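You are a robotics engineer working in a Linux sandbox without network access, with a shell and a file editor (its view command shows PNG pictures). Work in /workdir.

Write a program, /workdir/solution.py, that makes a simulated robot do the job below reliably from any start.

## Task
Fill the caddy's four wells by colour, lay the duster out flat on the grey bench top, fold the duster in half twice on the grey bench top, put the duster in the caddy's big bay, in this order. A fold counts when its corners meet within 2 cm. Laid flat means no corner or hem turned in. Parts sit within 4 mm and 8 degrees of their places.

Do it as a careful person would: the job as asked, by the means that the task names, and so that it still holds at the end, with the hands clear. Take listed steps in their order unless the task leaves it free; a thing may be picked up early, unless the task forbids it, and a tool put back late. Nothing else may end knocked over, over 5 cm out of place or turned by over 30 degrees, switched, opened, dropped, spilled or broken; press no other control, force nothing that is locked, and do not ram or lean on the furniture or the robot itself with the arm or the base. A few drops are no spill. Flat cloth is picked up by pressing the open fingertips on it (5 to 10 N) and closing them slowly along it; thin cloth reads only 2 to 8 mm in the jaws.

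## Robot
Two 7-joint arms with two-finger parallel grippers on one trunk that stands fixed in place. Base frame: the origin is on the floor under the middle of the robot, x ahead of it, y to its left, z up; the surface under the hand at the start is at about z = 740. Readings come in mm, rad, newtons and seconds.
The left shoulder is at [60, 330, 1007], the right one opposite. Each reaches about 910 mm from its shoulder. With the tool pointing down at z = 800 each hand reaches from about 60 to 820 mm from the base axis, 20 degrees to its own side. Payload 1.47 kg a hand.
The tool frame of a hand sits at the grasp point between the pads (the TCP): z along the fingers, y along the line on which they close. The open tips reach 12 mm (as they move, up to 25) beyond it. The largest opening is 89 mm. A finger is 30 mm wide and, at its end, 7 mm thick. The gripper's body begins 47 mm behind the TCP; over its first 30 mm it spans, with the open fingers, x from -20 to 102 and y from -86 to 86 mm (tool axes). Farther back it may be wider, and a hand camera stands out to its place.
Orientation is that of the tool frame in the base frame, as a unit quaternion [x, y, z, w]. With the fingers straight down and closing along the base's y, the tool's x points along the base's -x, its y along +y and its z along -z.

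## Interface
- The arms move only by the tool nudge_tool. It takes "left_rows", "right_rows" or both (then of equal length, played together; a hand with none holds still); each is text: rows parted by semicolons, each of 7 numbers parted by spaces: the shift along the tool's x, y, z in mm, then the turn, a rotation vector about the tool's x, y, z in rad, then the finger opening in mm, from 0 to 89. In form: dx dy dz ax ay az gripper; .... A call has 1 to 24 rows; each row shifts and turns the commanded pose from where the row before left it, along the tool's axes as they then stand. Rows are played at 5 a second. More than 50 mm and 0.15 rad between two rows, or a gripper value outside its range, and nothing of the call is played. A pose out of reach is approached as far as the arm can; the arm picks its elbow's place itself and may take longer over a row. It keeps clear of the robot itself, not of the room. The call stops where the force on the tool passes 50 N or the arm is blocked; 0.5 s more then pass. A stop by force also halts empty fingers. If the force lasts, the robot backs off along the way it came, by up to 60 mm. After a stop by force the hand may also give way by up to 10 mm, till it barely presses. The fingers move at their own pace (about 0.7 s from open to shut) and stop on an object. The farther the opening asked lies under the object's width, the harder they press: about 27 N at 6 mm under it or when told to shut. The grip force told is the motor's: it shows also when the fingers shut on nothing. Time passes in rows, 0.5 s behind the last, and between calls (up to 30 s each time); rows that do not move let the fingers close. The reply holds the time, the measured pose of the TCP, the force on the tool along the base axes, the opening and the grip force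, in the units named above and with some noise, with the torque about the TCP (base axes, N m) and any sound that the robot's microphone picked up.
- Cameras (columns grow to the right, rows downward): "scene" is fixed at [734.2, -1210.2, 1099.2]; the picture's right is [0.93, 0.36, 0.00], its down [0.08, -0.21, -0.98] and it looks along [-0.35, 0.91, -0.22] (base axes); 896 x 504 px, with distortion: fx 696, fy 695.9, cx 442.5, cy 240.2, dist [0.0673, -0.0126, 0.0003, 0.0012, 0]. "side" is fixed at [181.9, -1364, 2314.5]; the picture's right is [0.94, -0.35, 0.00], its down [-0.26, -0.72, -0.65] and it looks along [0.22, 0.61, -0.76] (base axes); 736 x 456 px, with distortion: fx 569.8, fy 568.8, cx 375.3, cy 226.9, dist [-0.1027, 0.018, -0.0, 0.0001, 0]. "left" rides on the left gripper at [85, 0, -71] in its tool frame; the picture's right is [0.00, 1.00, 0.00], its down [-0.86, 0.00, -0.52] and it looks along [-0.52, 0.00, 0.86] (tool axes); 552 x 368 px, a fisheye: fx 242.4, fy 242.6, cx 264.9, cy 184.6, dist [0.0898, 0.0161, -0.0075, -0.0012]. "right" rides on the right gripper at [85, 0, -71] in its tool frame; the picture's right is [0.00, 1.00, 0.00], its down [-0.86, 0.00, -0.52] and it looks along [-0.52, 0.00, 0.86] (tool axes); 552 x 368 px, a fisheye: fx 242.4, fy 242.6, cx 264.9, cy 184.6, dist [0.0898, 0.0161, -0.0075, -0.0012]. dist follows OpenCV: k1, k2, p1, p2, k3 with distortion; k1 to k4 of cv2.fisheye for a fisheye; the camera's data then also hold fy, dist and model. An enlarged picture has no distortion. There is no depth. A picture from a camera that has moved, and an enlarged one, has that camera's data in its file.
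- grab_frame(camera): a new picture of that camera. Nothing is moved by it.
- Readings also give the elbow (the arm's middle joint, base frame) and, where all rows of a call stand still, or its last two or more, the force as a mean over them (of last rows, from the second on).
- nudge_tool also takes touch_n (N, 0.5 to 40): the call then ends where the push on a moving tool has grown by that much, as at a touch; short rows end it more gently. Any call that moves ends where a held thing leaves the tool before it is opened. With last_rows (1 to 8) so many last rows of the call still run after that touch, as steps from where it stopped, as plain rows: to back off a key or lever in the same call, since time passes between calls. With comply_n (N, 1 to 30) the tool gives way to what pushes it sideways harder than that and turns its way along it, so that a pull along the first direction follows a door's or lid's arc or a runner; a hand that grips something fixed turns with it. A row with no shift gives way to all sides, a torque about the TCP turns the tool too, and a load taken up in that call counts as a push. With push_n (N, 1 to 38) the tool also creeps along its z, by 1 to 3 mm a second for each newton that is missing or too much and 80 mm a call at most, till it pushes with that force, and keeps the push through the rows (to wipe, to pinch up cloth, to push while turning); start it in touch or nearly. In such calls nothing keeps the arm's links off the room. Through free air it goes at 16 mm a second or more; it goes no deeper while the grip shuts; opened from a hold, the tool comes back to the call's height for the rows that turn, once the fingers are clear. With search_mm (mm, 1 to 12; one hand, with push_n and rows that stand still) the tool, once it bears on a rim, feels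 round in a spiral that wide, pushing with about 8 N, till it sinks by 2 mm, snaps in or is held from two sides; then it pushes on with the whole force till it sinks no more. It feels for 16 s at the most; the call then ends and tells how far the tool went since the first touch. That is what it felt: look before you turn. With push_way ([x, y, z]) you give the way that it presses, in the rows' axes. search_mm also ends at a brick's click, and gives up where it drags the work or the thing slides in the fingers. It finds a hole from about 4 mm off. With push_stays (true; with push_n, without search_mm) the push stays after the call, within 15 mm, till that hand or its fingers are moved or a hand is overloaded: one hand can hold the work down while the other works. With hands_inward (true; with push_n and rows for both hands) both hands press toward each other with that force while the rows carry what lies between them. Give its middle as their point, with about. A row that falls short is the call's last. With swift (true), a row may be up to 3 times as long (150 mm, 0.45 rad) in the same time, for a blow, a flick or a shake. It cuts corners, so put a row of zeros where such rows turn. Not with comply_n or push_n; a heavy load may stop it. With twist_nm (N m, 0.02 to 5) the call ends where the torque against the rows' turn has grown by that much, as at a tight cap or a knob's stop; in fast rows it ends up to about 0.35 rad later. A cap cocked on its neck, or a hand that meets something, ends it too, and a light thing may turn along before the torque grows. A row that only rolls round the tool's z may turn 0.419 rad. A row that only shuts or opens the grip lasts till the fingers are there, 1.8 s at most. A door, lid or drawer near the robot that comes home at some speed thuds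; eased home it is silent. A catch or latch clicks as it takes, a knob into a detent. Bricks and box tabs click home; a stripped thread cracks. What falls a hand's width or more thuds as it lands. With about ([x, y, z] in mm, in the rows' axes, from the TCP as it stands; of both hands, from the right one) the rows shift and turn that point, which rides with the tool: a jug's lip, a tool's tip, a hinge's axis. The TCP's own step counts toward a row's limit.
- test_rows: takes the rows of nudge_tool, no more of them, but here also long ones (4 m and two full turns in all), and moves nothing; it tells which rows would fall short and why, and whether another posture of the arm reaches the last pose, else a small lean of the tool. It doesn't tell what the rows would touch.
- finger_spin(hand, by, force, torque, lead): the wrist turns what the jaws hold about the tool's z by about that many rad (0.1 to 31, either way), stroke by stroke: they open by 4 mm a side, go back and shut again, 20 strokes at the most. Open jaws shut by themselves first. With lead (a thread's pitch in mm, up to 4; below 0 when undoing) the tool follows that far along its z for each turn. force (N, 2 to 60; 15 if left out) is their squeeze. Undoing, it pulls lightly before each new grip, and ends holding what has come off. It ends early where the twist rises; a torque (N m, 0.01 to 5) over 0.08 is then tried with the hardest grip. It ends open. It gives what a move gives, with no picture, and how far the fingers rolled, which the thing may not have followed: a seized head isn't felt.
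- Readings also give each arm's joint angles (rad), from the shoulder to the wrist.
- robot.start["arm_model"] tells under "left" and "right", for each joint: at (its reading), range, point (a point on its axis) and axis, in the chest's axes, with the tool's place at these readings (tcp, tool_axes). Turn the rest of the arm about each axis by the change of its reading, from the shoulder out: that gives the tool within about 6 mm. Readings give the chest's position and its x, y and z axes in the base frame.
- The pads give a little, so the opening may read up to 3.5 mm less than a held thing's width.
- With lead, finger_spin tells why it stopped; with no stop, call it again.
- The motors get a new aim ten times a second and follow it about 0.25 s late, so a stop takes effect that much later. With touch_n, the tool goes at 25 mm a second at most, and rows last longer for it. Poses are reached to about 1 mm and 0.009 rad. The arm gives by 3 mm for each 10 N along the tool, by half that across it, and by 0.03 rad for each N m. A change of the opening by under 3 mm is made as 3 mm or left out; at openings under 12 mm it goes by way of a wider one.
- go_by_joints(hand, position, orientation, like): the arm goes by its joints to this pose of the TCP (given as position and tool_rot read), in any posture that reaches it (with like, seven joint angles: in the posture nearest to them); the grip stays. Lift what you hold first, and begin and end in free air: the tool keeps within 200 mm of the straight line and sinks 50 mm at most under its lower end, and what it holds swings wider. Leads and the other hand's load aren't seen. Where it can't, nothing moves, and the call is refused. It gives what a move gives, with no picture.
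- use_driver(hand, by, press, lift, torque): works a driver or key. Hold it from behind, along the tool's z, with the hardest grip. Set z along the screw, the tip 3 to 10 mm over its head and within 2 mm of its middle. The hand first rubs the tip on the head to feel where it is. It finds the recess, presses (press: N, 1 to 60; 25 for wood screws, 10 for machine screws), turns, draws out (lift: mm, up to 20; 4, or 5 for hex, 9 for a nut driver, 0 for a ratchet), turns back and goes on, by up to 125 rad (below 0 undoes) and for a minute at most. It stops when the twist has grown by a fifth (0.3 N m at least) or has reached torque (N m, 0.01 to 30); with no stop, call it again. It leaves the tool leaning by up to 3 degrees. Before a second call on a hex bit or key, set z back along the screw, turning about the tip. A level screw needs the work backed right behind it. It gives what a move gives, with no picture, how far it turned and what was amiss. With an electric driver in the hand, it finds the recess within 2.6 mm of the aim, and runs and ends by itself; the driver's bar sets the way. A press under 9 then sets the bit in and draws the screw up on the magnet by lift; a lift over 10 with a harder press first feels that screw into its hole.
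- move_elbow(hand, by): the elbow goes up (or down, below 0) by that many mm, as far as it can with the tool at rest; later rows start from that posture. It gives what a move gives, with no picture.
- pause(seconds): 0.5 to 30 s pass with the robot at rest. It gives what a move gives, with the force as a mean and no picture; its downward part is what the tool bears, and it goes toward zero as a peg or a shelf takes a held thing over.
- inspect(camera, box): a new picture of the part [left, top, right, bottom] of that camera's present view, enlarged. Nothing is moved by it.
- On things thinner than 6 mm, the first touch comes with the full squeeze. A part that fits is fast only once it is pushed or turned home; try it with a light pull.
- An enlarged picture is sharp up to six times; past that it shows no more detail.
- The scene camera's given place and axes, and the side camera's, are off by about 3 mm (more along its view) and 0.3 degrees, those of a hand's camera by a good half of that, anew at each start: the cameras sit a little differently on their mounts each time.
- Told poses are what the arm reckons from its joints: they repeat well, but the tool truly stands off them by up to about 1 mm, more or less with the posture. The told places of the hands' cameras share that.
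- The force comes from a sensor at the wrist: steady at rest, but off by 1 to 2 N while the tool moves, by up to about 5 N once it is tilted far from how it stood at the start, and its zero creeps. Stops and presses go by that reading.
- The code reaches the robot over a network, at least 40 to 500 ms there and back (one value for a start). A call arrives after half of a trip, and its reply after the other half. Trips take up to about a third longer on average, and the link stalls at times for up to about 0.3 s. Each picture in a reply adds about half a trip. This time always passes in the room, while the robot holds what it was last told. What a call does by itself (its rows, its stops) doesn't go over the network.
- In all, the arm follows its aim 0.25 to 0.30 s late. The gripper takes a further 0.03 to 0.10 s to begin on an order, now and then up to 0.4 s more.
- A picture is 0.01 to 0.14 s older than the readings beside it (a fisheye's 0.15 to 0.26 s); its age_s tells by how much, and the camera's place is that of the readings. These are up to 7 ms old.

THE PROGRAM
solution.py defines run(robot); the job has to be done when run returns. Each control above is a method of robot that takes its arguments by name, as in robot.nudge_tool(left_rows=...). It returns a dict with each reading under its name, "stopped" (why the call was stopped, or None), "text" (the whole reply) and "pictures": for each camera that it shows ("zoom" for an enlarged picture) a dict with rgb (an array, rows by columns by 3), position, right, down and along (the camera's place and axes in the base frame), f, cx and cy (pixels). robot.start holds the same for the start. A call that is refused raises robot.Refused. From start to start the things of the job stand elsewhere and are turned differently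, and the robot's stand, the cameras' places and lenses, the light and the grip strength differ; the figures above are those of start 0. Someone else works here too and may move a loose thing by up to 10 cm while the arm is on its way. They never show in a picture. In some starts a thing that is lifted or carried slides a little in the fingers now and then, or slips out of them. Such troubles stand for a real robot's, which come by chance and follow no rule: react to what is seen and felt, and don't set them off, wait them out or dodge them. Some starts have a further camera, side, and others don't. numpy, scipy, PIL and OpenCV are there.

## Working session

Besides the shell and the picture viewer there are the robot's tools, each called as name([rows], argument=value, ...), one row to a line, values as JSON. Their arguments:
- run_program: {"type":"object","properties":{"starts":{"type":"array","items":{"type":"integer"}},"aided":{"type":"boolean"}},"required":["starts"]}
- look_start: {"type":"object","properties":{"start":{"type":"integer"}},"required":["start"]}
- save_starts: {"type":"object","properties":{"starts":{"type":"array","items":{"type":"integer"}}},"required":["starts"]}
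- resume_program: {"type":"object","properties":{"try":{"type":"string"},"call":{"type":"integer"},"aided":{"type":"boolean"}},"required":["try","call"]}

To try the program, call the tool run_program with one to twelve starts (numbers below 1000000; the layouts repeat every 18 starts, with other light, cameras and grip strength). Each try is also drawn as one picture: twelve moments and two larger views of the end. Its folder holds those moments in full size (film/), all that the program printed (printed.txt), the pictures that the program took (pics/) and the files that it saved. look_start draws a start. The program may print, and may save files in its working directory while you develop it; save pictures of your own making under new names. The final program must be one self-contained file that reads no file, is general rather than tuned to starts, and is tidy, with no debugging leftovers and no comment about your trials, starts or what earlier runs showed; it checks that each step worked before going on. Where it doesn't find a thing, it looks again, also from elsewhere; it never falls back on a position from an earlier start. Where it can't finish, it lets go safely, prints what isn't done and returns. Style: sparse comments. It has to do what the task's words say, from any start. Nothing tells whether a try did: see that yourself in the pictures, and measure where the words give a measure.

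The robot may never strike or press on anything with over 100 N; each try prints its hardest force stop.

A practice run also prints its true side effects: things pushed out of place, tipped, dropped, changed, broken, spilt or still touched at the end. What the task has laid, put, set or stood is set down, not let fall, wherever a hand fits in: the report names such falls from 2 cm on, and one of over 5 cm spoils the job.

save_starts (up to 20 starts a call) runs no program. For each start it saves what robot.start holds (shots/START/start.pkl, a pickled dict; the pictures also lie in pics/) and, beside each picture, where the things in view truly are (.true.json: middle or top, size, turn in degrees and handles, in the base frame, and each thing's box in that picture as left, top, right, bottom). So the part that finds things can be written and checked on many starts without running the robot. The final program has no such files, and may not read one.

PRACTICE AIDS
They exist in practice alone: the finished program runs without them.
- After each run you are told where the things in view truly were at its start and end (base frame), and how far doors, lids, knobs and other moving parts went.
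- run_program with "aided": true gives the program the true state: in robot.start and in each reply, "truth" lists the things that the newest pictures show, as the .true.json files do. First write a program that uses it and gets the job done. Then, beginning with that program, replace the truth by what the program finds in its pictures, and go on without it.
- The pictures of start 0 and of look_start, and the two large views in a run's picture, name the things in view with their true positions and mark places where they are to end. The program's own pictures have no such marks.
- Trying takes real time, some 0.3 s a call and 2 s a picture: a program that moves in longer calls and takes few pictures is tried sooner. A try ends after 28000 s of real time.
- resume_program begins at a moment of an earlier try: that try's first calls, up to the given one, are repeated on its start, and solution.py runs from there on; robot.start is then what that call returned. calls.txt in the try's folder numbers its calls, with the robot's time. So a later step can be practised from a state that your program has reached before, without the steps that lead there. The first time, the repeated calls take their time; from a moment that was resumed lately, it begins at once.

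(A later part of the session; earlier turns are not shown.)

run_program(starts=[0,3,9,10,11,12,13,15,18,21,27,28], aided=true)

```text
start 0: the program ran to its end; ended at 411 s after 178 calls; force stops 2, the hardest at 63 N; side effects: pressed on wallx- with the arm or base; picture: runs/033_start0/film.png
truly, at the start (base frame, mm): screen spray middle [337.0, -456.0, 800.0], turned 122.0 degrees; swab tube middle [368.0, -121.0, 789.0], turned -180.0 degrees; dust brush middle [317.0, -123.0, 790.0], turned -99.0 degrees; polish jar middle [344.0, -540.0, 768.0], turned 64.0 degrees; duster middle [518.0, 184.0, 758.0], its own corners [[518.0, 269.0, 756.0], [561.0, 202.0, 741.0], [414.0, 86.0, 741.0], [501.0, 249.0, 751.0]], 25% lying open; grey bench top top [635.0, -30.0, 740.0], turned -90.0 degrees; caddy's big bay top [488.0, -375.0, 744.0], turned -90.0 degrees; cleaning caddy middle [520.0, -375.0, 755.0], turned -90.0 degrees; scrap tray middle [475.0, -748.0, 752.0], turned 0.0 degrees
truly, at the end (base frame, mm): screen spray middle [337.0, -456.0, 800.0], turned 122.0 degrees; swab tube middle [368.0, -121.0, 789.0], turned -180.0 degrees; dust brush middle [317.0, -123.0, 790.0], turned -99.0 degrees; polish jar middle [344.0, -540.0, 768.0], turned 64.0 degrees; duster middle [587.0, 205.0, 757.0], its own corners [[509.0, 242.0, 744.0], [608.0, 82.0, 741.0], [603.0, 141.0, 759.0], [550.0, 232.0, 758.0]], 23% lying open; grey bench top top [635.0, -30.0, 740.0], turned -90.0 degrees; caddy's big bay top [488.0, -375.0, 744.0], turned -90.0 degrees; phone case carton middle [895.0, 140.0, 775.0], turned -93.0 degrees

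start 3: the program ran to its end; ended at 412 s after 163 calls; force stops 0; side effects: none; picture: runs/033_start3/film.png
truly, at the start (base frame, mm): screen spray middle [540.0, -475.0, 800.0], turned -111.0 degrees; swab tube middle [541.0, -168.0, 789.0], turned 96.0 degrees; dust brush middle [439.0, -160.0, 790.0], turned -111.0 degrees; polish jar middle [446.0, -286.0, 768.0], turned -95.0 degrees; duster middle [620.0, 327.0, 763.0], its own corners [[626.0, 426.0, 746.0], [672.0, 351.0, 743.0], [528.0, 239.0, 741.0], [592.0, 375.0, 781.0]], 17% lying open; grey bench top top [735.0, 20.0, 740.0], turned -90.0 degrees; caddy's big bay top [588.0, -325.0, 744.0], turned -90.0 degrees; cleaning caddy middle [620.0, -325.0, 755.0], turned -90.0 degrees
truly, at the end (base frame, mm): screen spray middle [540.0, -475.0, 800.0], turned -111.0 degrees; swab tube middle [541.0, -168.0, 789.0], turned 96.0 degrees; dust brush middle [439.0, -160.0, 790.0], turned -111.0 degrees; polish jar middle [446.0, -286.0, 768.0], turned -95.0 degrees; duster middle [532.0, 216.0, 761.0], its own corners [[587.0, 265.0, 744.0], [553.0, 164.0, 741.0], [532.0, 211.0, 741.0], [562.0, 334.0, 741.0]], 24% lying open; grey bench top top [735.0, 20.0, 740.0], turned -90.0 degrees; caddy's big bay top [588.0, -325.0, 744.0], turned -90.0 degrees; cleaning caddy middle [620.0, -325.0, 755.0], turned -90.0 degrees

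start 9: the program ran to its end; ended at 466 s after 208 calls; force stops 0; side effects: none; picture: runs/033_start9/film.png
truly, at the start (base frame, mm): screen spray middle [447.0, -119.0, 800.0], turned 83.0 degrees; swab tube middle [594.0, -116.0, 789.0], turned 49.0 degrees; dust brush middle [509.0, -175.0, 790.0], turned -83.0 degrees; polish jar middle [435.0, -305.0, 768.0], turned 42.0 degrees; duster middle [614.0, 326.0, 761.0], its own corners [[638.0, 425.0, 741.0], [677.0, 342.0, 750.0], [513.0, 245.0, 741.0], [598.0, 388.0, 741.0]], 24% lying open; grey bench top top [735.0, 20.0, 740.0], turned -90.0 degrees; caddy's big bay top [588.0, -325.0, 744.0], turned -90.0 degrees; cleaning caddy middle [620.0, -325.0, 755.0], turned -90.0 degrees
truly, at the end (base frame, mm): screen spray middle [447.0, -119.0, 800.0], turned 83.0 degrees; swab tube middle [594.0, -116.0, 789.0], turned 49.0 degrees; dust brush middle [509.0, -175.0, 790.0], turned -83.0 degrees; polish jar middle [435.0, -305.0, 768.0], turned 42.0 degrees; duster middle [573.0, 244.0, 748.0], its own corners [[553.0, 402.0, 741.0], [588.0, 307.0, 742.0], [549.0, 77.0, 746.0], [619.0, 130.0, 741.0]], 32% lying open; grey bench top top [735.0, 20.0, 740.0], turned -90.0 degrees; caddy's big bay top [588.0, -325.0, 744.0], turned -90.0 degrees; cleaning caddy middle [620.0, -325.0, 755.0], turned -90.0 degrees

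start 10: the program ran to its end; ended at 414 s after 172 calls; force stops 0; side effects: none; picture: runs/033_start10/film.png
truly, at the start (base frame, mm): screen spray middle [465.0, -185.0, 800.0], turned 169.0 degrees; swab tube middle [502.0, -354.0, 789.0], turned -119.0 degrees; dust brush middle [549.0, -124.0, 790.0], turned -59.0 degrees; polish jar middle [514.0, -554.0, 768.0], turned -10.0 degrees; duster middle [594.0, 250.0, 761.0], its own corners [[607.0, 351.0, 741.0], [644.0, 279.0, 748.0], [522.0, 130.0, 741.0], [567.0, 310.0, 741.0]], 25% lying open; grey bench top top [785.0, -30.0, 740.0], turned -90.0 degrees; caddy's big bay top [638.0, -375.0, 744.0], turned -90.0 degrees
truly, at the end (base frame, mm): screen spray middle [465.0, -185.0, 800.0], turned 169.0 degrees; swab tube middle [502.0, -354.0, 789.0], turned -119.0 degrees; dust brush middle [549.0, -124.0, 790.0], turned -59.0 degrees; polish jar middle [514.0, -554.0, 768.0], turned -10.0 degrees; duster middle [543.0, 142.0, 745.0], its own corners [[611.0, 279.0, 741.0], [613.0, 277.0, 745.0], [607.0, 6.0, 749.0], [606.0, 4.0, 741.0]], 45% lying open; grey bench top top [785.0, -30.0, 740.0], turned -90.0 degrees; caddy's big bay top [638.0, -375.0, 744.0], turned -90.0 degrees; cleaning caddy middle [670.0, -375.0, 755.0], turned -90.0 degrees

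start 11: the program ran to its end; ended at 406 s after 158 calls; force stops 0; side effects: none; picture: runs/033_start11/film.png
truly, at the start (base frame, mm): screen spray middle [487.0, -485.0, 800.0], turned -165.0 degrees; swab tube middle [643.0, -188.0, 789.0], turned 140.0 degrees; dust brush middle [526.0, -213.0, 790.0], turned -86.0 degrees; polish jar middle [479.0, -413.0, 768.0], turned 139.0 degrees; duster middle [584.0, 215.0, 759.0], its own corners [[616.0, 315.0, 741.0], [649.0, 229.0, 750.0], [478.0, 126.0, 741.0], [556.0, 257.0, 741.0]], 23% lying open; grey bench top top [785.0, -30.0, 740.0], turned -90.0 degrees; caddy's big bay top [639.0, -375.0, 744.0], turned -90.0 degrees
truly, at the end (base frame, mm): screen spray middle [487.0, -485.0, 800.0], turned -165.0 degrees; swab tube middle [643.0, -188.0, 789.0], turned 140.0 degrees; dust brush middle [526.0, -213.0, 790.0], turned -86.0 degrees; polish jar middle [479.0, -413.0, 768.0], turned 139.0 degrees; duster middle [545.0, 102.0, 744.0], its own corners [[629.0, 229.0, 745.0], [615.0, -29.0, 748.0], [613.0, -28.0, 741.0], [625.0, 227.0, 743.0]], 47% lying open; grey bench top top [785.0, -30.0, 740.0], turned -90.0 degrees; caddy's big bay top [639.0, -375.0, 744.0], turned -90.0 degrees; cleaning caddy middle [670.0, -375.0, 755.0], turned -90.0 degrees

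start 12: the program ran to its end; ended at 400 s after 184 calls; force stops 0; side effects: none; picture: runs/033_start12/film.png
truly, at the start (base frame, mm): screen spray middle [345.0, -435.0, 800.0], turned 48.0 degrees; swab tube middle [496.0, -212.0, 789.0], turned 26.0 degrees; dust brush middle [439.0, -211.0, 790.0], turned -104.0 degrees; polish jar middle [330.0, -308.0, 768.0], turned -120.0 degrees; duster middle [422.0, 200.0, 760.0], its own corners [[383.0, 289.0, 742.0], [459.0, 245.0, 747.0], [390.0, 74.0, 741.0], [375.0, 252.0, 750.0]], 25% lying open; grey bench top top [635.0, -30.0, 740.0], turned -90.0 degrees; caddy's big bay top [488.0, -375.0, 744.0], turned -90.0 degrees; cleaning caddy middle [520.0, -375.0, 755.0], turned -90.0 degrees
truly, at the end (base frame, mm): screen spray middle [345.0, -435.0, 800.0], turned 48.0 degrees; swab tube middle [496.0, -212.0, 789.0], turned 26.0 degrees; dust brush middle [439.0, -211.0, 790.0], turned -104.0 degrees; polish jar middle [330.0, -308.0, 768.0], turned -120.0 degrees; duster middle [555.0, 196.0, 753.0], its own corners [[602.0, 104.0, 741.0], [614.0, 117.0, 752.0], [609.0, 256.0, 741.0], [534.0, 309.0, 741.0]], 35% lying open; grey bench top top [635.0, -30.0, 740.0], turned -90.0 degrees; caddy's big bay top [488.0, -375.0, 744.0], turned -90.0 degrees; cleaning caddy middle [520.0, -375.0, 755.0], turned -90.0 degrees

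start 13: the program ran to its end; ended at 402 s after 174 calls; force stops 0; side effects: none; picture: runs/033_start13/film.png
truly, at the start (base frame, mm): screen spray middle [589.0, -520.0, 800.0], turned 28.0 degrees; swab tube middle [632.0, -117.0, 789.0], turned -12.0 degrees; dust brush middle [565.0, -237.0, 790.0], turned -67.0 degrees; polish jar middle [535.0, -336.0, 768.0], turned -91.0 degrees; duster middle [706.0, 189.0, 761.0], its own corners [[664.0, 274.0, 741.0], [744.0, 245.0, 750.0], [690.0, 51.0, 741.0], [653.0, 231.0, 741.0]], 25% lying open; grey bench top top [835.0, -30.0, 740.0], turned -90.0 degrees; caddy's big bay top [688.0, -375.0, 744.0], turned -90.0 degrees
truly, at the end (base frame, mm): screen spray middle [589.0, -520.0, 800.0], turned 28.0 degrees; swab tube middle [632.0, -117.0, 789.0], turned -12.0 degrees; dust brush middle [565.0, -237.0, 790.0], turned -67.0 degrees; polish jar middle [535.0, -336.0, 768.0], turned -91.0 degrees; duster middle [692.0, 226.0, 753.0], its own corners [[696.0, 251.0, 763.0], [651.0, 192.0, 741.0], [627.0, 361.0, 741.0], [670.0, 251.0, 741.0]], 27% lying open; grey bench top top [835.0, -30.0, 740.0], turned -90.0 degrees; caddy's big bay top [688.0, -375.0, 744.0], turned -90.0 degrees

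start 15: the program ran to its end; ended at 414 s after 169 calls; force stops 0; side effects: none; picture: runs/033_start15/film.png
truly, at the start (base frame, mm): screen spray middle [488.0, -541.0, 800.0], turned 26.0 degrees; swab tube middle [562.0, -182.0, 789.0], turned -115.0 degrees; dust brush middle [593.0, -109.0, 790.0], turned -73.0 degrees; polish jar middle [537.0, -101.0, 768.0], turned 7.0 degrees; duster middle [681.0, 301.0, 763.0], its own corners [[687.0, 413.0, 745.0], [737.0, 333.0, 745.0], [617.0, 189.0, 741.0], [641.0, 355.0, 741.0]], 25% lying open; grey bench top top [785.0, 20.0, 740.0], turned -90.0 degrees; caddy's big bay top [638.0, -325.0, 744.0], turned -90.0 degrees; cleaning caddy middle [670.0, -325.0, 755.0], turned -90.0 degrees
truly, at the end (base frame, mm): screen spray middle [488.0, -541.0, 800.0], turned 26.0 degrees; swab tube middle [562.0, -182.0, 789.0], turned -115.0 degrees; dust brush middle [593.0, -109.0, 790.0], turned -73.0 degrees; polish jar middle [537.0, -101.0, 768.0], turned 7.0 degrees; duster middle [607.0, 266.0, 748.0], its own corners [[561.0, 77.0, 746.0], [634.0, 179.0, 743.0], [626.0, 457.0, 741.0], [632.0, 309.0, 745.0]], 38% lying open; grey bench top top [785.0, 20.0, 740.0], turned -90.0 degrees; caddy's big bay top [638.0, -325.0, 744.0], turned -90.0 degrees

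start 18: the program ran to its end; ended at 411 s after 173 calls; force stops 0; side effects: none; picture: runs/033_start18/film.png
truly, at the start (base frame, mm): screen spray middle [337.0, -456.0, 800.0], turned 122.0 degrees; swab tube middle [368.0, -121.0, 789.0], turned -180.0 degrees; dust brush middle [317.0, -123.0, 790.0], turned -99.0 degrees; polish jar middle [344.0, -540.0, 768.0], turned 64.0 degrees; duster middle [518.0, 184.0, 758.0], its own corners [[518.0, 269.0, 756.0], [561.0, 202.0, 741.0], [414.0, 86.0, 741.0], [501.0, 249.0, 751.0]], 25% lying open; grey bench top top [635.0, -30.0, 740.0], turned -90.0 degrees; caddy's big bay top [488.0, -375.0, 744.0], turned -90.0 degrees; cleaning caddy middle [520.0, -375.0, 755.0], turned -90.0 degrees
truly, at the end (base frame, mm): screen spray middle [337.0, -456.0, 800.0], turned 122.0 degrees; swab tube middle [368.0, -121.0, 789.0], turned -180.0 degrees; dust brush middle [317.0, -123.0, 790.0], turned -99.0 degrees; polish jar middle [344.0, -540.0, 768.0], turned 64.0 degrees; duster middle [518.0, 125.0, 743.0], its own corners [[596.0, -17.0, 741.0], [586.0, 263.0, 741.0], [588.0, 267.0, 743.0], [594.0, -6.0, 746.0]], 49% lying open; grey bench top top [635.0, -30.0, 740.0], turned -90.0 degrees; caddy's big bay top [488.0, -375.0, 744.0], turned -90.0 degrees; cleaning caddy middle [520.0, -375.0, 755.0], turned -90.0 degrees

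start 21: the program ran to its end; ended at 461 s after 192 calls; force stops 0; side effects: none; picture: runs/033_start21/film.png
truly, at the start (base frame, mm): screen spray middle [540.0, -475.0, 800.0], turned -111.0 degrees; swab tube middle [541.0, -168.0, 789.0], turned 96.0 degrees; dust brush middle [439.0, -160.0, 790.0], turned -111.0 degrees; polish jar middle [446.0, -286.0, 768.0], turned -95.0 degrees; duster middle [620.0, 327.0, 763.0], its own corners [[626.0, 426.0, 746.0], [672.0, 351.0, 743.0], [528.0, 239.0, 741.0], [592.0, 375.0, 781.0]], 17% lying open; grey bench top top [735.0, 20.0, 740.0], turned -90.0 degrees; caddy's big bay top [588.0, -325.0, 744.0], turned -90.0 degrees; cleaning caddy middle [620.0, -325.0, 755.0], turned -90.0 degrees
truly, at the end (base frame, mm): screen spray middle [540.0, -475.0, 800.0], turned -111.0 degrees; swab tube middle [541.0, -168.0, 789.0], turned 96.0 degrees; dust brush middle [439.0, -160.0, 790.0], turned -111.0 degrees; polish jar middle [446.0, -286.0, 768.0], turned -95.0 degrees; duster middle [646.0, 87.0, 749.0], its own corners [[757.0, -32.0, 748.0], [689.0, -43.0, 748.0], [465.0, 117.0, 741.0], [726.0, 251.0, 741.0]], 62% lying open; grey bench top top [735.0, 20.0, 740.0], turned -90.0 degrees; caddy's big bay top [588.0, -325.0, 744.0], turned -90.0 degrees; cleaning caddy middle [620.0, -325.0, 755.0], turned -90.0 degrees

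start 27: the program ran to its end; ended at 444 s after 175 calls; force stops 0; side effects: none; picture: runs/033_start27/film.png
truly, at the start (base frame, mm): screen spray middle [447.0, -119.0, 800.0], turned 83.0 degrees; swab tube middle [594.0, -115.0, 789.0], turned 49.0 degrees; dust brush middle [509.0, -175.0, 790.0], turned -83.0 degrees; polish jar middle [435.0, -305.0, 768.0], turned 42.0 degrees; duster middle [614.0, 327.0, 761.0], its own corners [[638.0, 425.0, 741.0], [677.0, 342.0, 750.0], [513.0, 245.0, 741.0], [598.0, 388.0, 741.0]], 24% lying open; grey bench top top [735.0, 20.0, 740.0], turned -90.0 degrees; caddy's big bay top [589.0, -325.0, 744.0], turned -90.0 degrees; cleaning caddy middle [620.0, -325.0, 755.0], turned -90.0 degrees; scrap tray middle [575.0, -698.0, 752.0], turned 0.0 degrees
truly, at the end (base frame, mm): screen spray middle [447.0, -119.0, 800.0], turned 83.0 degrees; swab tube middle [594.0, -115.0, 789.0], turned 49.0 degrees; dust brush middle [509.0, -175.0, 790.0], turned -83.0 degrees; polish jar middle [435.0, -305.0, 768.0], turned 42.0 degrees; duster middle [564.0, 254.0, 749.0], its own corners [[598.0, 134.0, 741.0], [533.0, 406.0, 741.0], [573.0, 337.0, 746.0], [542.0, 85.0, 741.0]], 31% lying open; grey bench top top [735.0, 20.0, 740.0], turned -90.0 degrees; caddy's big bay top [589.0, -325.0, 744.0], turned -90.0 degrees; cleaning caddy middle [620.0, -325.0, 755.0], turned -90.0 degrees

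start 28: the program ran to its end; ended at 428 s after 164 calls; force stops 0; side effects: none; picture: runs/033_start28/film.png
truly, at the start (base frame, mm): screen spray middle [465.0, -185.0, 800.0], turned 169.0 degrees; swab tube middle [502.0, -353.0, 789.0], turned -119.0 degrees; dust brush middle [549.0, -124.0, 790.0], turned -59.0 degrees; polish jar middle [514.0, -553.0, 768.0], turned -10.0 degrees; duster middle [594.0, 250.0, 761.0], its own corners [[607.0, 351.0, 741.0], [644.0, 280.0, 748.0], [522.0, 130.0, 741.0], [567.0, 310.0, 741.0]], 25% lying open; grey bench top top [785.0, -30.0, 740.0], turned -90.0 degrees; caddy's big bay top [639.0, -375.0, 744.0], turned -90.0 degrees; cleaning caddy middle [670.0, -375.0, 755.0], turned -90.0 degrees
truly, at the end (base frame, mm): screen spray middle [465.0, -185.0, 800.0], turned 169.0 degrees; swab tube middle [502.0, -353.0, 789.0], turned -119.0 degrees; dust brush middle [549.0, -124.0, 790.0], turned -59.0 degrees; polish jar middle [514.0, -553.0, 768.0], turned -10.0 degrees; duster middle [539.0, 138.0, 743.0], its own corners [[599.0, -12.0, 743.0], [612.0, 279.0, 744.0], [613.0, 284.0, 741.0], [598.0, -11.0, 741.0]], 50% lying open; grey bench top top [785.0, -30.0, 740.0], turned -90.0 degrees; caddy's big bay top [639.0, -375.0, 744.0], turned -90.0 degrees; cleaning caddy middle [670.0, -375.0, 755.0], turned -90.0 degrees
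```

```bash
cd /workdir; for s in 0 3 9 10 11 12 13 15 18 21 27 28; do echo "== $s"; grep -E '>>|flat\?|size|centre|drawn|no swing|failed|gave up|DONE|!' runs/033_start$s/log.txt | cut -c1-150 | sed 's/| TRUE.*//' | head -40; done | cut -c1-130 | head -230
```

```text
== 0
[5 10s 16w] >> unfurl
[58 131s 503w]    ! nudge_tool the left forearm leant on something, up to 24 N / stopped in row 8 (left hand): the arm was blocked
[59 134s 526w]    ! nudge_tool the left forearm leant on something, up to 9 N
[61 140s 536w]    ! nudge_tool stopped in row 4 (right hand): the arm was blocked (hand on the other arm); the commanded pose is n
[64 148s 542w] >> unfurl
[94 217s 738w]    ! nudge_tool the left forearm leant on something, up to 32 N / hardest press of base, trunk or arm so far: 32 N
[95 222s 746w]    ! nudge_tool the left forearm leant on something, up to 102 N / hardest press of base, trunk or arm so far: 101 
[97 225s 752w]    ! nudge_tool the left forearm leant on something, up to 61 N / hardest press of base, trunk or arm so far: 101 N
[97 226s 752w] carry failed stopped in row 2 (left hand): the arm was blocked (forearm o (2.20 2.20)
[98 226s 769w]    ! nudge_tool the left forearm leant on something, up to 79 N / hardest press of base, trunk or arm so far: 101 N
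[98 230s 769w] carry failed stopped in row 18 (left hand): the arm was blocked (forearm  (2.20 2.20)
[99 230s 773w]    ! nudge_tool the left forearm leant on something, up to 51 N / hardest press of base, trunk or arm so far: 101 N
[100 232s 774w]    ! nudge_tool the left forearm leant on something, up to 46 N / hardest press of base, trunk or arm so far: 101 
[101 233s 777w]    ! nudge_tool hardest press of base, trunk or arm so far: 101 N
[102 236s 779w] >> unfurl
[120 274s 910w]    ! nudge_tool the left forearm leant on something, up to 37 N / hardest press of base, trunk or arm so far: 101 
[121 276s 922w]    ! go_by_joints the left forearm leant on something, up to 10 N / hardest press of base, trunk or arm so far: 10
[132 300s 1034w]    ! nudge_tool the left forearm leant on something, up to 8 N / hardest press of base, trunk or arm so far: 101 
[133 306s 1047w]    ! nudge_tool the left forearm leant on something, up to 58 N / hardest press of base, trunk or arm so far: 101
[135 308s 1072w]    ! nudge_tool the left forearm leant on something, up to 19 N / hardest press of base, trunk or arm so far: 101
[136 311s 1096w]    ! nudge_tool the left forearm leant on something, up to 21 N / hardest press of base, trunk or arm so far: 101
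[136 314s 1096w] carry failed stopped in row 12 (left hand): the arm was blocked (forearm  (2.20 2.20)
[138 320s 1148w]    ! nudge_tool the left forearm leant on something, up to 92 N / hardest press of base, trunk or arm so far: 101
[138 321s 1148w] carry failed stopped in row 2 (left hand): the arm was blocked (forearm o (2.20 2.20)
[140 322s 1155w]    ! nudge_tool the left forearm leant on something, up to 40 N / hardest press of base, trunk or arm so far: 101
[141 323s 1160w]    ! nudge_tool the left forearm leant on something, up to 14 N / hardest press of base, trunk or arm so far: 101
[142 328s 1163w] >> unfurl
[171 397s 1453w]    ! nudge_tool the left forearm leant on something, up to 50 N / hardest press of base, trunk or arm so far: 101
[172 399s 1497w]    ! nudge_tool the left forearm leant on something, up to 18 N / hardest press of base, trunk or arm so far: 101
[175 407s 1516w]    ! nudge_tool hardest press of base, trunk or arm so far: 101 N / stopped in row 5 (right hand): the force on t
[176 409s 1519w]    ! nudge_tool hardest press of base, trunk or arm so far: 101 N / stopped in row 5 (left hand): the force on th
[177 410s 1521w] >> out of time
[177 410s 1521w] gave up time
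== 3
[5 9s 19w] >> unfurl
[35 82s 374w] >> unfurl
[69 158s 645w]    ! nudge_tool the left forearm leant on something, up to 44 N / hardest press of base, trunk or arm so far: 41 N 
[69 163s 645w] carry failed stopped in row 19 (left hand): the arm was blocked; the comm (0.80 2.40)
[70 163s 664w]    ! nudge_tool hardest press of base, trunk or arm so far: 41 N
[75 176s 677w] >> unfurl
[108 260s 958w]    ! nudge_tool the left forearm leant on something, up to 46 N / hardest press of base, trunk or arm so far: 45 N
[108 265s 958w] carry failed stopped in row 22 (left hand): the arm was blocked (forearm  (1.20 2.80)
[109 265s 982w]    ! nudge_tool hardest press of base, trunk or arm so far: 45 N
[114 280s 1006w] >> hem 1.05
[127 313s 1222w] >> hem 2.45
[140 349s 1345w] flat? 0.95 [295. 294. 288. 291.] [7. 1. 7. 6.] 83.2 (0.63 0.09 0.99 0.37) 
[140 349s 1345w] >> hem 4.28
[153 384s 1437w] flat? 0.96 [292. 294. 293. 293.] [7. 1. 7. 4.] 31.5 (0.63 0.00 0.60 0.00) 
[153 384s 1438w] >> hem 4.54
[158 401s 1502w] carry failed None (0.00 2.80)
[159 406s 1529w] carry failed None (0.00 2.80)
[163 412s 1548w] >> out of time
[163 412s 1548w] gave up time
== 9
[5 9s 19w] >> unfurl
[63 138s 567w]    ! nudge_tool the left forearm leant on something, up to 46 N / hardest press of base, trunk or arm so far: 45 N 
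[63 143s 567w] carry failed stopped in row 20 (left hand): the arm was blocked; the comm (2.00 2.00)
[64 143s 586w]    ! nudge_tool hardest press of base, trunk or arm so far: 45 N
[70 159s 603w] >> unfurl
[86 194s 687w]    ! nudge_tool hardest press of base, trunk or arm so far: 45 N / stopped in row 5 (left hand): the held thing lef
[87 201s 707w] carry failed None (0.00 2.00)
[91 207s 720w] >> unfurl
[107 248s 842w] >> unfurl
[169 378s 1352w] >> unfurl
[202 451s 1672w]    ! nudge_tool the left forearm leant on something, up to 26 N / hardest press of base, trunk or arm so far: 45 
[202 452s 1672w] carry failed stopped in row 6 (left hand): the arm was blocked; the comma (2.80 2.50)
[208 465s 1728w] >> out of time
[208 465s 1728w] gave up time
== 10
[5 8s 17w] >> unfurl
[37 80s 342w]    ! nudge_tool the left forearm leant on something, up to 47 N / hardest press of base, trunk or arm so far: 35 N /
[37 82s 342w] carry failed stopped in row 4 (left hand): the arm was blocked (forearm o (1.50 2.40)
[38 82s 366w]    ! nudge_tool the left forearm leant on something, up to 15 N / hardest press of base, trunk or arm so far: 35 N
[39 87s 371w]    ! nudge_tool hardest press of base, trunk or arm so far: 35 N
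[42 95s 383w] >> unfurl
[74 166s 640w]    ! nudge_tool the left forearm leant on something, up to 54 N / hardest press of base, trunk or arm so far: 41 N 
[74 168s 640w] carry failed stopped in row 2 (left hand): the arm was blocked (forearm o (1.50 2.40)
[75 168s 657w]    ! nudge_tool the left forearm leant on something, up to 32 N / hardest press of base, trunk or arm so far: 41 N
[77 174s 665w]    ! nudge_tool the left forearm leant on something, up to 58 N / hardest press of base, trunk or arm so far: 50 N 
[78 175s 670w]    ! nudge_tool the left forearm leant on something, up to 28 N / hardest press of base, trunk or arm so far: 50 N
[79 180s 671w] >> unfurl
[80 180s 675w]    ! nudge_tool hardest press of base, trunk or arm so far: 50 N
[117 271s 938w] >> hem 1.85
[130 306s 1040w] >> hem 4.09
[145 343s 1187w] flat? 0.95 [286. 289. 295. 292.] [1. 4. 3. 2.] 96.8 (0.29 0.04 0.00 0.23) 
[145 343s 1187w] >> FLAT
[148 347s 1195w] centre left [613.1 248.9] 88.9 [-145.5  147. ] -0.40 
[148 347s 1195w] centre right [608.1  -1.7] 88.9 [-144.  147.] 0.00 
[160 388s 1337w] >> fold_first
[160 388s 1337w] size 148.5 297.4 0.99 (7 10 292 294 296 298) 
[162 391s 1341w] centre left [540.5 126.7] -0.34 [-150.  147.] -0.10 
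[165 403s 1388w] drawn (33.0) 
[167 405s 1397w] drawn (33.0 35.5) 2.40 
[172 414s 1421w] >> out of time
[172 414s 1421w] gave up time
== 11
[5 11s 20w] >> unfurl
[67 159s 621w] >> unfurl
[105 253s 894w] >> hem 1.97
[118 289s 993w] flat? 0.93 [296. 296. 281. 283.] [2. 6. 9. 5.] 1127.2 (0.00 0.88 1.00 0.37) 
[118 289s 993w] >> hem 4.66
[132 328s 1144w] flat? 0.96 [293. 294. 294. 293.] [1. 4. 6. 3.] 45.0 (0.02 0.04 0.26 0.00) 
[132 328s 1144w] >> FLAT
[135 332s 1154w] centre left [627.6 214.7] 87.9 [-151.5  143. ] 0.50 
[135 332s 1154w] centre right [618.3 -38.4] 87.9 [-143.5  145. ] 0.00 
[146 374s 1315w] >> fold_first
[146 374s 1315w] size 150.6 299.5 0.98 (5 8 290 291 292 293) 
[148 377s 1320w] centre left [539.   89.4] -0.80 [-154.  152.] -0.40 
[151 389s 1366w] drawn (36.5) 
[153 391s 1376w] drawn (36.5 39.5) 3.10 
[158 405s 1415w] >> out of time
[158 405s 1415w] gave up time
== 12
[6 10s 15w] >> unfurl
[63 124s 509w]    ! nudge_tool the left forearm leant on something, up to 40 N / hardest press of base, trunk or arm so far: 39 N 
[63 128s 509w] carry failed stopped in row 14 (left hand): the arm was blocked (forearm  (1.90 2.50)
[64 128s 531w]    ! nudge_tool hardest press of base, trunk or arm so far: 39 N
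[69 143s 548w] >> unfurl
[103 215s 758w]    ! nudge_tool the left forearm leant on something, up to 44 N / hardest press of base, trunk or arm so far: 39 N
[103 219s 758w] carry failed stopped in row 15 (left hand): the arm was blocked (forearm  (1.60 1.60)
[109 232s 788w] >> unfurl
[127 268s 985w]    ! nudge_tool the left forearm leant on something, up to 23 N / hardest press of base, trunk or arm so far: 39 N
[128 270s 998w]    ! go_by_joints the left forearm leant on something, up to 14 N / hardest press of base, trunk or arm so far: 39
[143 304s 1199w]    ! nudge_tool the left forearm leant on something, up to 42 N / hardest press of base, trunk or arm so far: 41 
[143 308s 1199w] carry failed stopped in row 14 (left hand): the arm was blocked (forearm  (1.90 2.50)
[144 308s 1233w]    ! nudge_tool hardest press of base, trunk or arm so far: 41 N
[149 321s 1255w] >> unfurl
[178 386s 1534w]    ! nudge_tool the left forearm leant on something, up to 26 N / hardest press of base, trunk or arm so far: 41 
[179 389s 1558w]    ! nudge_tool the left forearm leant on something, up to 11 N / hardest press of base, trunk or arm so far: 41 
[183 400s 1576w] >> out of time
[183 400s 1576w] gave up time
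== 13
[5 10s 20w] >> unfurl
[58 123s 530w]    ! nudge_tool the left forearm leant on something, up to 9 N
[59 126s 551w]    ! nudge_tool the left forearm leant on something, up to 35 N / hardest press of base, trunk or arm so far: 35 N
[60 132s 555w]    ! nudge_tool the left forearm leant on something, up to 59 N / hardest press of base, trunk or arm so far: 59 N 
[62 133s 560w]    ! nudge_tool the left forearm leant on something, up to 31 N / hardest press of base, trunk or arm so far: 59 N 
[62 134s 560w] carry failed stopped in row 2 (left hand): the arm was blocked; the comma (1.20 4.30)
[63 134s 578w]    ! nudge_tool the left forearm leant on something, up to 6 N / hardest press of base, trunk or arm so far: 59 N
[64 139s 581w]    ! nudge_tool hardest press of base, trunk or arm so far: 59 N
[67 146s 588w] >> unfurl
[83 183s 700w]    ! nudge_tool the left forearm leant on something, up to 91 N / hardest press of base, trunk or arm so far: 87 N 
[84 186s 718w]    ! nudge_tool hardest press of base, trunk or arm so far: 87 N
[88 198s 732w] >> unfurl
[106 242s 872w]    ! nudge_tool the left forearm leant on something, up to 43 N / hardest press of base, trunk or arm so far: 87 N
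[139 313s 1182w] >> unfurl
[168 386s 1498w]    ! nudge_tool the left forearm leant on something, up to 29 N / hardest press of base, trunk or arm so far: 87 
[169 388s 1540w]    ! nudge_tool the left forearm leant on something, up to 18 N / hardest press of base, trunk or arm so far: 87 
[174 402s 1571w] >> out of time
[174 402s 1571w] gave up time
== 15
[5 9s 14w] >> unfurl
[37 88s 338w]    ! nudge_tool the left forearm leant on something, up to 28 N / stopped in row 6 (left hand): the arm was blocked 
[37 90s 338w] carry failed stopped in row 6 (left hand): the arm was blocked (forearm o (2.20 3.00)
[38 90s 366w]    ! nudge_tool the left forearm leant on something, up to 10 N
[43 104s 392w] >> unfurl
[50 125s 456w] >> unfurl
[82 199s 703w]    ! nudge_tool the left forearm leant on something, up to 51 N / hardest press of base, trunk or arm so far: 51 N 
[82 202s 703w] carry failed stopped in row 6 (left hand): the arm was blocked (forearm o (1.50 3.00)
[83 202s 731w]    ! nudge_tool hardest press of base, trunk or arm so far: 51 N
[89 222s 753w] >> unfurl
[122 302s 1053w]    ! nudge_tool the left forearm leant on something, up to 47 N / hardest press of base, trunk or arm so far: 51 
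[122 304s 1053w] carry failed stopped in row 6 (left hand): the arm was blocked; the comma (1.90 3.00)
[128 319s 1119w] >> unfurl
[162 394s 1471w]    ! nudge_tool the left forearm leant on something, up to 36 N / hardest press of base, trunk or arm so far: 51 
[162 398s 1471w] carry failed stopped in row 18 (left hand): the arm was blocked (forearm  (1.10 2.20)
[163 398s 1513w]    ! nudge_tool the left forearm leant on something, up to 25 N / hardest press of base, trunk or arm so far: 51 
[169 414s 1540w] >> out of time
[169 414s 1540w] gave up time
== 18
[5 10s 21w] >> unfurl
[45 99s 392w] >> hem 2.01
[59 137s 512w] flat? 0.96 [292. 292. 292. 291.] [4. 1. 3. 1.] 6.75 (0.00 0.01 0.00 0.00) 
[59 137s 512w] >> FLAT
[62 141s 518w] centre left [575.6 252.5] 89.8 [-147.5  146.5] 1.90 
[62 141s 518w] centre right [574.9   0.8] 89.8 [-150.5  144. ] -0.80 
[73 180s 607w] >> fold_first
[73 180s 607w] size 149.5 300.2 0.99 (7 8 287 293 294 300) 
[75 183s 610w] centre left [509.9 129.2] -0.07 [-148.  150.] 1.00 
[78 194s 645w] drawn (33.5) 
[80 196s 653w] drawn (33.5 32.5) 3.10 
[85 205s 676w] >> fold_second
[85 205s 676w] size 149.6 299.5 0.96 (8 13 282 289 294 301) 
[87 208s 679w] centre left [511.  132.5] -0.24 [-146.5  147. ] 0.20 
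[90 220s 726w] drawn (31.5) 
[92 222s 734w] drawn (31.5 32.0) 3.10 
[97 233s 764w] >> fold_second
[97 233s 764w] size 160.8 296.2 0.87 (7 11 283 289 293 299) 
[99 235s 766w] >> hem 1.99
[113 273s 855w] flat? 0.96 [291. 292. 295. 292.] [2. 6. 4. 5.] 15.8 (0.00 0.30 0.00 0.24) 
[113 273s 855w] >> FLAT
[116 277s 860w] centre left [579. 254.] 89.9 [-145.  146.] 1.60 
[116 277s 860w] centre right [578.4   2.1] 89.9 [-149.5  139.5] -0.90 
[128 314s 950w] >> fold_first
[128 314s 950w] size 149.5 299.0 0.99 (5 8 288 291 294 297) 
[130 316s 954w] centre left [509.3 130.2] 1.03 [-150.5  149. ] -0.20 
[133 328s 992w] drawn (34.5) 
[135 329s 1001w] drawn (34.5 36.5) 2.90 
[140 339s 1028w] >> fold_second
[140 339s 1028w] size 150.9 296.0 0.97 (5 9 284 288 292 296) 
[142 342s 1032w] centre left [509.2 134. ] 2.42 [-147.5  147. ] -0.60 
[145 352s 1084w] drawn (37.5) 
[147 354s 1099w] drawn (37.5 44.5) 3.60 
[152 364s 1147w] >> fold_second
[152 364s 1147w] size 149.1 295.4 0.98 (5 12 275 279 286 290) 
[154 366s 1152w] centre left [510.5 132.9] 2.69 [-146.5  147. ] -0.70 
[157 377s 1231w] drawn (36.5) 
[159 379s 1244w] drawn (36.5 42.0) 3.60 
[164 390s 1292w] >> fold_second
[164 390s 1292w] size 148.6 294.4 0.98 (5 12 273 277 284 288) 
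== 21
[5 9s 13w] >> unfurl
[57 130s 521w] >> hem 2.10
[70 165s 590w] flat? 0.94 [289. 292. 289. 289.] [4. 1. 3. 2.] 0.00 (0.06 0.06 0.05 0.06) 
[70 165s 590w] >> FLAT
[73 169s 596w] centre left [580.5 215.9] 89.6 [-148.5  138.5] -1.10 
[73 169s 596w] centre right [578.8 -34.9] 89.6 [-151.5  143.5] 0.00 
[84 214s 682w] >> fold_first
[84 214s 682w] size 147.2 297.6 0.99 (6 8 287 292 295 300) 
[86 217s 686w] centre left [508.7  89.5] -0.69 [-145.5  148.5] -0.90 
[89 228s 719w] drawn (11.5) 
[93 236s 740w] >> fold_second
[93 236s 740w] size 148.7 296.5 0.96 (2 16 275 275 291 291) 
[95 239s 744w] centre left [509.7  88.6] -3.90 [-143.5  151. ] -0.50 
[98 248s 772w] drawn (40.5) 
[102 255s 789w] >> fold_second
[102 255s 789w] size 149.3 293.7 0.96 (3 16 269 271 285 287) 
[104 258s 792w] centre left [510.2  93.1] -6.34 [-141.  147.] -1.40 
[107 270s 825w] drawn (22.0) 
```

```bash
cd /workdir; python3 dev/rows.py 125 16 'air|reach|hang' runs/033_start{0,3,9,10,11,12,13,15,18,21,27,28}
```

```text
(no output)
```

View /workdir/v/a.png

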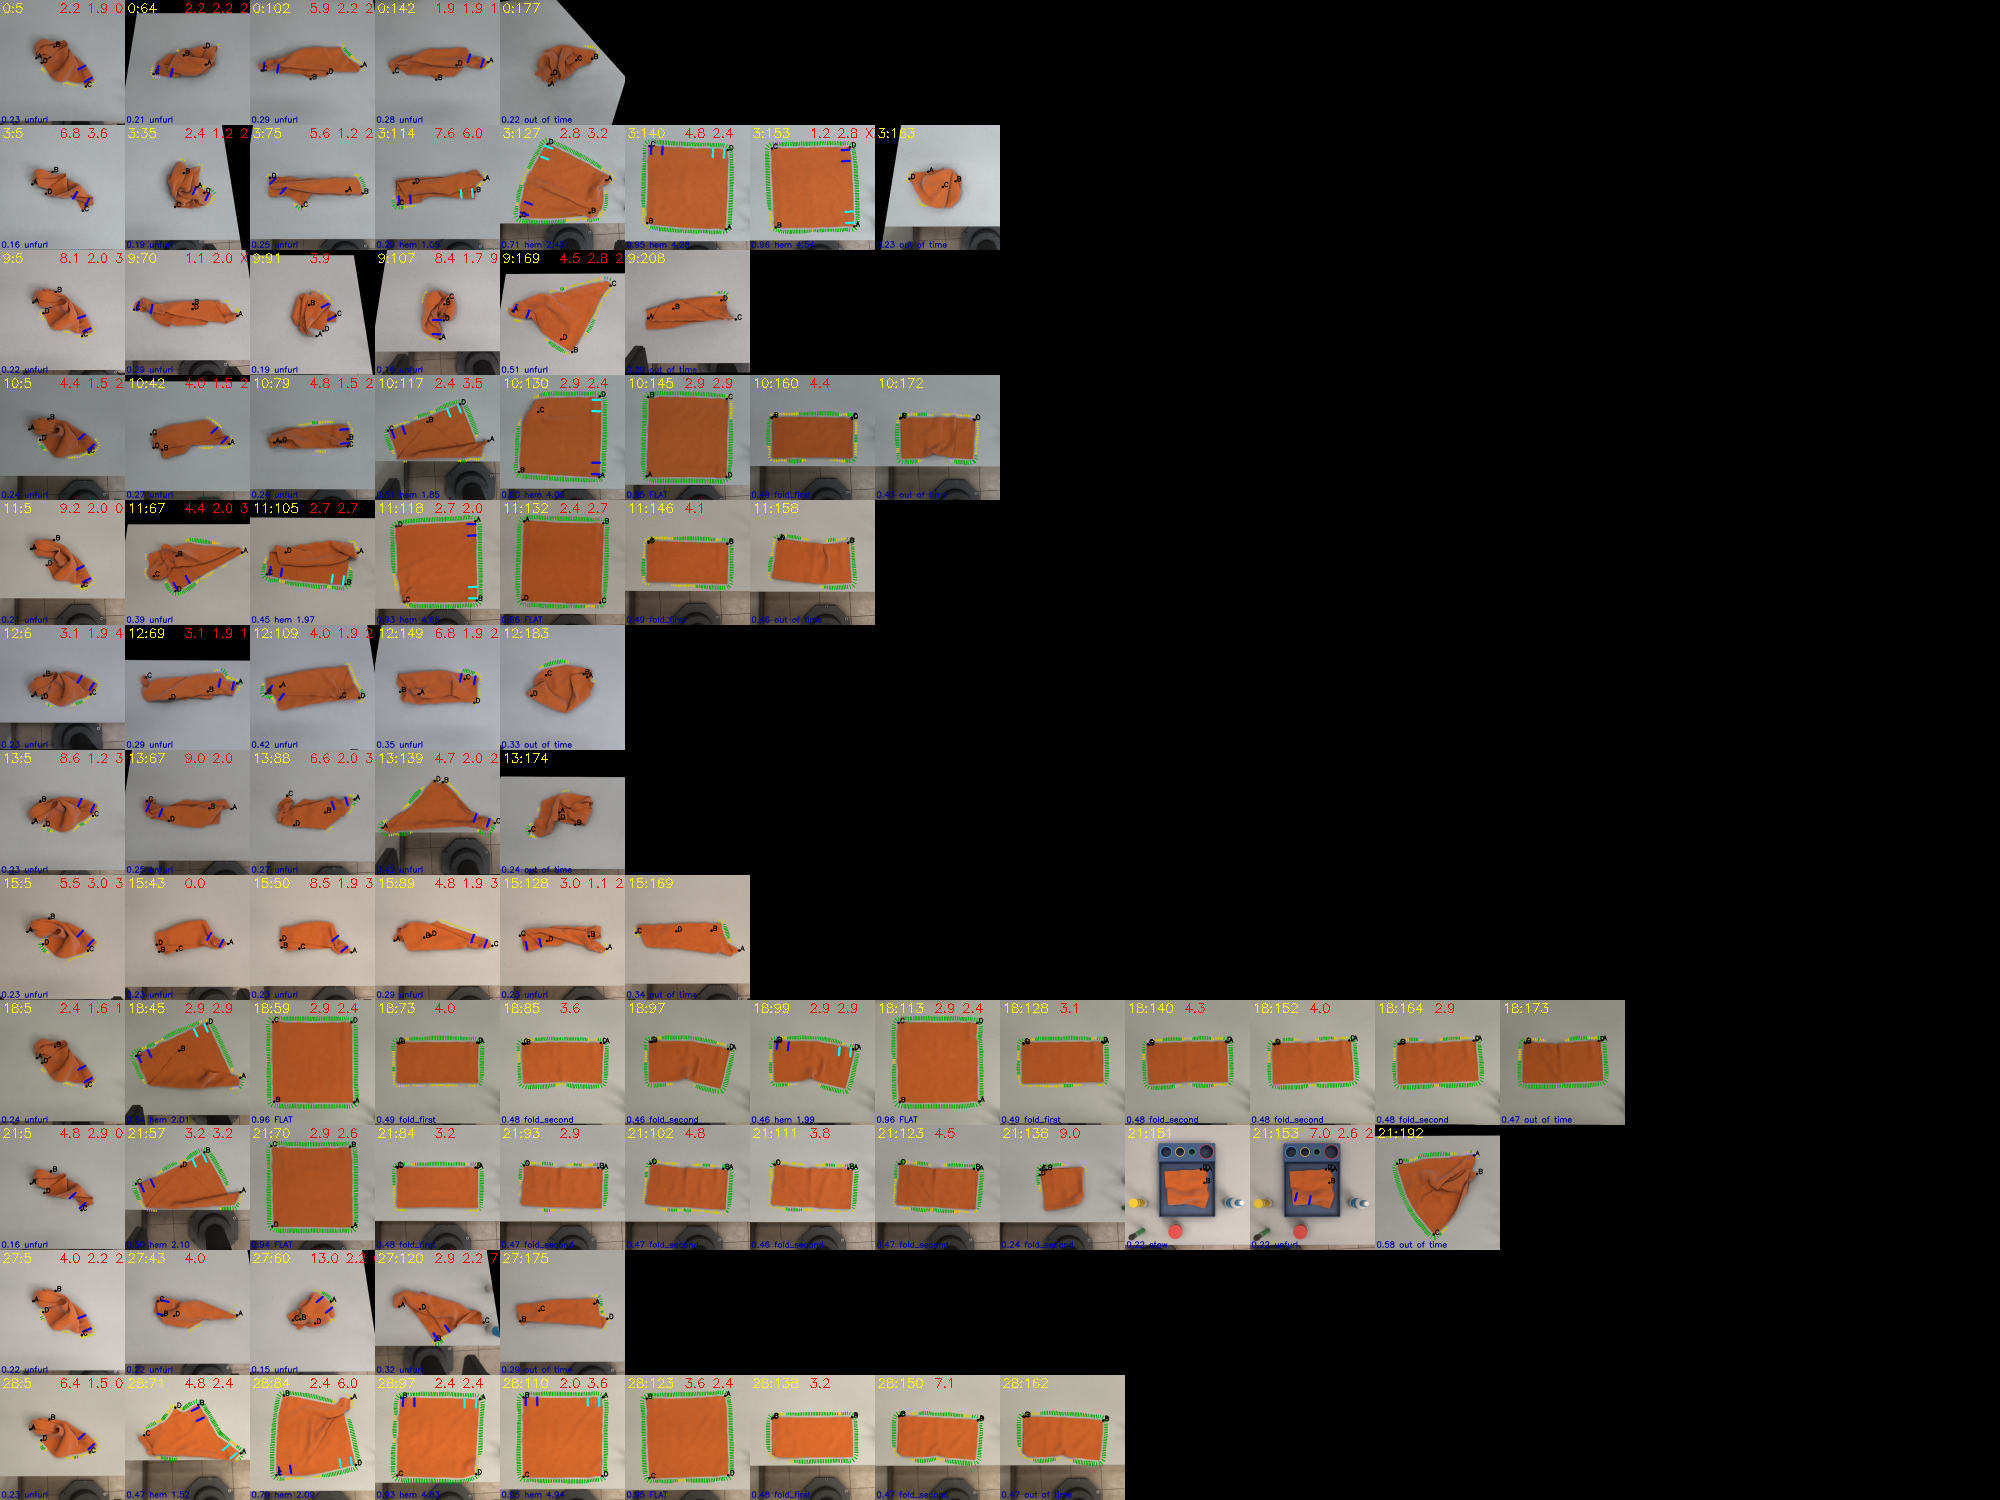

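```bash
cd /workdir; sed -n 1,60p runs/033_start10/log.txt | cut -c1-260; ls runs/033_start10 runs/033_start10/film; sed -n 28,40p runs/033_start10/calls.txt | cut -c1-200
```

```text
[5 8s 17w] >> unfurl
[7 14s 29w] touch left [560.5 139.5] -47.3 0 1.00
[8 24s 64w] pinched (4.40)
[16 41s 150w] tip [ 639.8   74.2 1014.8] | TRUE 648,72,1000 609,46,1092 611,21,1339 557,25,1136 0.11
[19 45s 169w] reach | TRUE 649,72,1000 609,46,1092 611,22,1339 558,25,1136 0.11
[20 47s 180w] pinched (1.50) [  42.5   26.6 -315.2] 80 (226.0 -280.0 1249.0) | TRUE 629,74,999 615,38,1093 611,22,1340 556,26,1135 0.11
[29 64s 264w] tip [ 628.7  144.3 1043.7] | TRUE 566,45,1332 507,84,1173 621,152,1040 550,44,1137 0.12
[29 64s 264w] side 54.7 -5 107.1 296.3 18.9
[32 71s 294w] reach | TRUE 566,46,1332 527,73,1168 597,143,1039 556,44,1136 0.11
[33 74s 302w] pinched (2.40) [  -6.   -41.1 -189.2] -5 (57.0 330.0 1304.9) | TRUE 566,45,1332 523,38,1171 605,150,1040 539,34,1142 0.12
[35 80s 335w] taut 43.1 221.5 True 2.40 1.50
[36 80s 336w] hang2 | TRUE 549,-54,1112 537,214,1159 551,223,895 550,238,1138 0.13
[37 80s 342w]    ! nudge_tool the left forearm leant on something, up to 47 N / hardest press of base, trunk or arm so far: 35 N / stopped in row 4 (left hand): the arm was blocked (forearm on something outside); the commanded pose is now the measured one
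[37 82s 342w] carry failed stopped in row 4 (left hand): the arm was blocked (forearm o (1.50 2.40)
[38 82s 366w]    ! nudge_tool the left forearm leant on something, up to 15 N / hardest press of base, trunk or arm so far: 35 N
[39 87s 371w]    ! nudge_tool hardest press of base, trunk or arm so far: 35 N
[42 95s 383w] >> unfurl
[44 100s 392w] touch left [640.2 102. ] -45.2 0 -0.10
[45 109s 430w] pinched (4.00)
[53 126s 508w] tip [ 654.    67.7 1007.3] | TRUE 594,37,1342 555,19,1133 655,65,1000 607,4,1093 0.1
[56 130s 525w] reach | TRUE 593,37,1342 556,19,1133 655,65,1000 607,4,1093 0.1
[57 131s 530w] pinched (1.50) [  63.8   23.3 -322.7] 80 (244.0 -280.8 1235.8) | TRUE 593,37,1342 552,21,1134 649,62,1001 608,3,1094 0.1
[66 148s 585w] tip [ 582.4  143.  1038.9] | TRUE 578,147,1031 587,42,1151 565,46,1343 552,15,1166 0.12
[66 148s 585w] side 58.7 -5 115.1 301.1 44.2
[69 156s 603w] reach | TRUE 579,148,1031 587,41,1152 565,46,1343 561,17,1166 0.12
[70 157s 607w] pinched (2.40) [ -36.7    2.1 -186. ] -5 (8.90 350.7 1300.1) | TRUE 577,152,1032 585,41,1152 565,46,1343 579,66,1162 0.11
[72 166s 633w] taut 72.2 246.9 True 2.40 1.50
[73 166s 635w] hang2 | TRUE 572,262,926 564,4,905 549,-45,1129 551,212,1094 0.11
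[74 166s 640w]    ! nudge_tool the left forearm leant on something, up to 54 N / hardest press of base, trunk or arm so far: 41 N / stopped in row 2 (left hand): the arm was blocked (forearm on something outside); the commanded pose is now the measured one
[74 168s 640w] carry failed stopped in row 2 (left hand): the arm was blocked (forearm o (1.50 2.40)
[75 168s 657w]    ! nudge_tool the left forearm leant on something, up to 32 N / hardest press of base, trunk or arm so far: 41 N
[77 174s 665w]    ! nudge_tool the left forearm leant on something, up to 58 N / hardest press of base, trunk or arm so far: 50 N / stopped in row 2 (left hand): the arm was blocked; the commanded pose is now the measured one
[78 175s 670w]    ! nudge_tool the left forearm leant on something, up to 28 N / hardest press of base, trunk or arm so far: 50 N
[79 180s 671w] >> unfurl
[80 180s 675w]    ! nudge_tool hardest press of base, trunk or arm so far: 50 N
[81 186s 681w] touch left [630.   87.4] -86.8 0 2.50
[82 196s 716w] pinched (4.80)
[90 213s 768w] tip [ 615.3  110.6 1023.1] | TRUE 618,78,1034 617,98,1229 594,52,1346 537,100,1074 0.08
[93 217s 780w] reach | TRUE 629,92,1036 624,100,1230 594,52,1346 540,107,1073 0.09
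[94 223s 794w] pinched (1.50) [  20.6   55.  -306.9] 80 (213.7 -274.0 1255.1) | TRUE 606,103,1047 620,101,1230 593,52,1346 534,106,1074 0.08
[103 240s 845w] tip [567.6 107.  995.2] | TRUE 583,60,1366 623,8,1120 565,105,987 522,111,1131 0.11
[103 240s 845w] side 56.8 -95 82.8 344.8 56.8
[106 244s 854w] reach | TRUE 583,60,1366 624,7,1120 565,104,987 522,110,1130 0.11
[107 247s 860w] pinched (2.40) [  -2.8   50.2 -262. ] -95 (196.0 348.9 1270.9) | TRUE 583,60,1366 640,17,1119 578,92,986 527,112,1130 0.09
[109 256s 889w] taut 80.4 332.7 True 2.40 0.90
[110 256s 891w] hang2 | TRUE 550,-58,1132 557,201,1024 555,328,1021 551,110,943 0.12
[117 271s 938w] >> hem 1.85
[119 278s 947w] touch right [621.7 151.8] 20.7 9 -0.07
[120 280s 954w] touch left [543.5 357.7] 20.7 0 0.70
[121 283s 965w] pinched (2.40 3.50)
[123 289s 989w] taut 18.9 202.1 True 1.50 2.40
[124 289s 991w] hang2 | TRUE 576,-15,808 582,275,796 620,247,993 632,28,1029 0.18
[130 306s 1040w]   side -91.3 3.74 True 4.09
[130 306s 1040w]   side 0.78 0.27 True 3.50
[130 306s 1040w]   side 81.5 0 False 3.79
[130 306s 1040w]   side 176.5 3.01 True 3.51
[130 306s 1040w] >> hem 4.09
[132 313s 1049w] touch left [509.6   0.1] 88.7 0 0.60
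[133 315s 1057w] touch right [741.8  -0.7] 88.7 33 0.87
[134 318s 1069w] pinched (2.90 2.40)
runs/033_start10:
calls.txt
film
film.png
log.txt
pics
pics.txt
printed.txt
solution.py
v01_5.png
v02_16_air.png
v03_19_reach.png
v04_29_air.png
v05_32_reach.png
v06_36_hang2.png
v07_42.png
v08_53_air.png
v09_56_reach.png
v10_66_air.png
v11_69_reach.png
v12_73_hang2.png
v13_79.png
v14_90_air.png
v15_93_reach.png
v16_103_air.png
v17_106_reach.png
v18_110_hang2.png
v19_117.png
v20_124_hang2.png
v21_130.png
v22_138_hang2.png
v23_145.png
v24_153_hang.png
v25_160.png
v26_172.png

runs/033_start10/film:
00_0s.png
01_12s.png
02_45s.png
03_64s.png
04_95s.png
05_118s.png
06_156s.png
07_184s.png
08_238s.png
09_287s.png
10_365s.png
11_414s.png
28 63.7 s go_by_joints
29 63.8 s grab_frame
30 68.7 s go_by_joints
31 71.3 s nudge_tool
32 71.3 s inspect
33 73.8 s nudge_tool
34 77.0 s nudge_tool
35 80.4 s nudge_tool
36 80.5 s inspect
37 81.8 s nudge_tool
38 87.1 s nudge_tool
39 88.5 s nudge_tool
40 90.8 s nudge_tool
```

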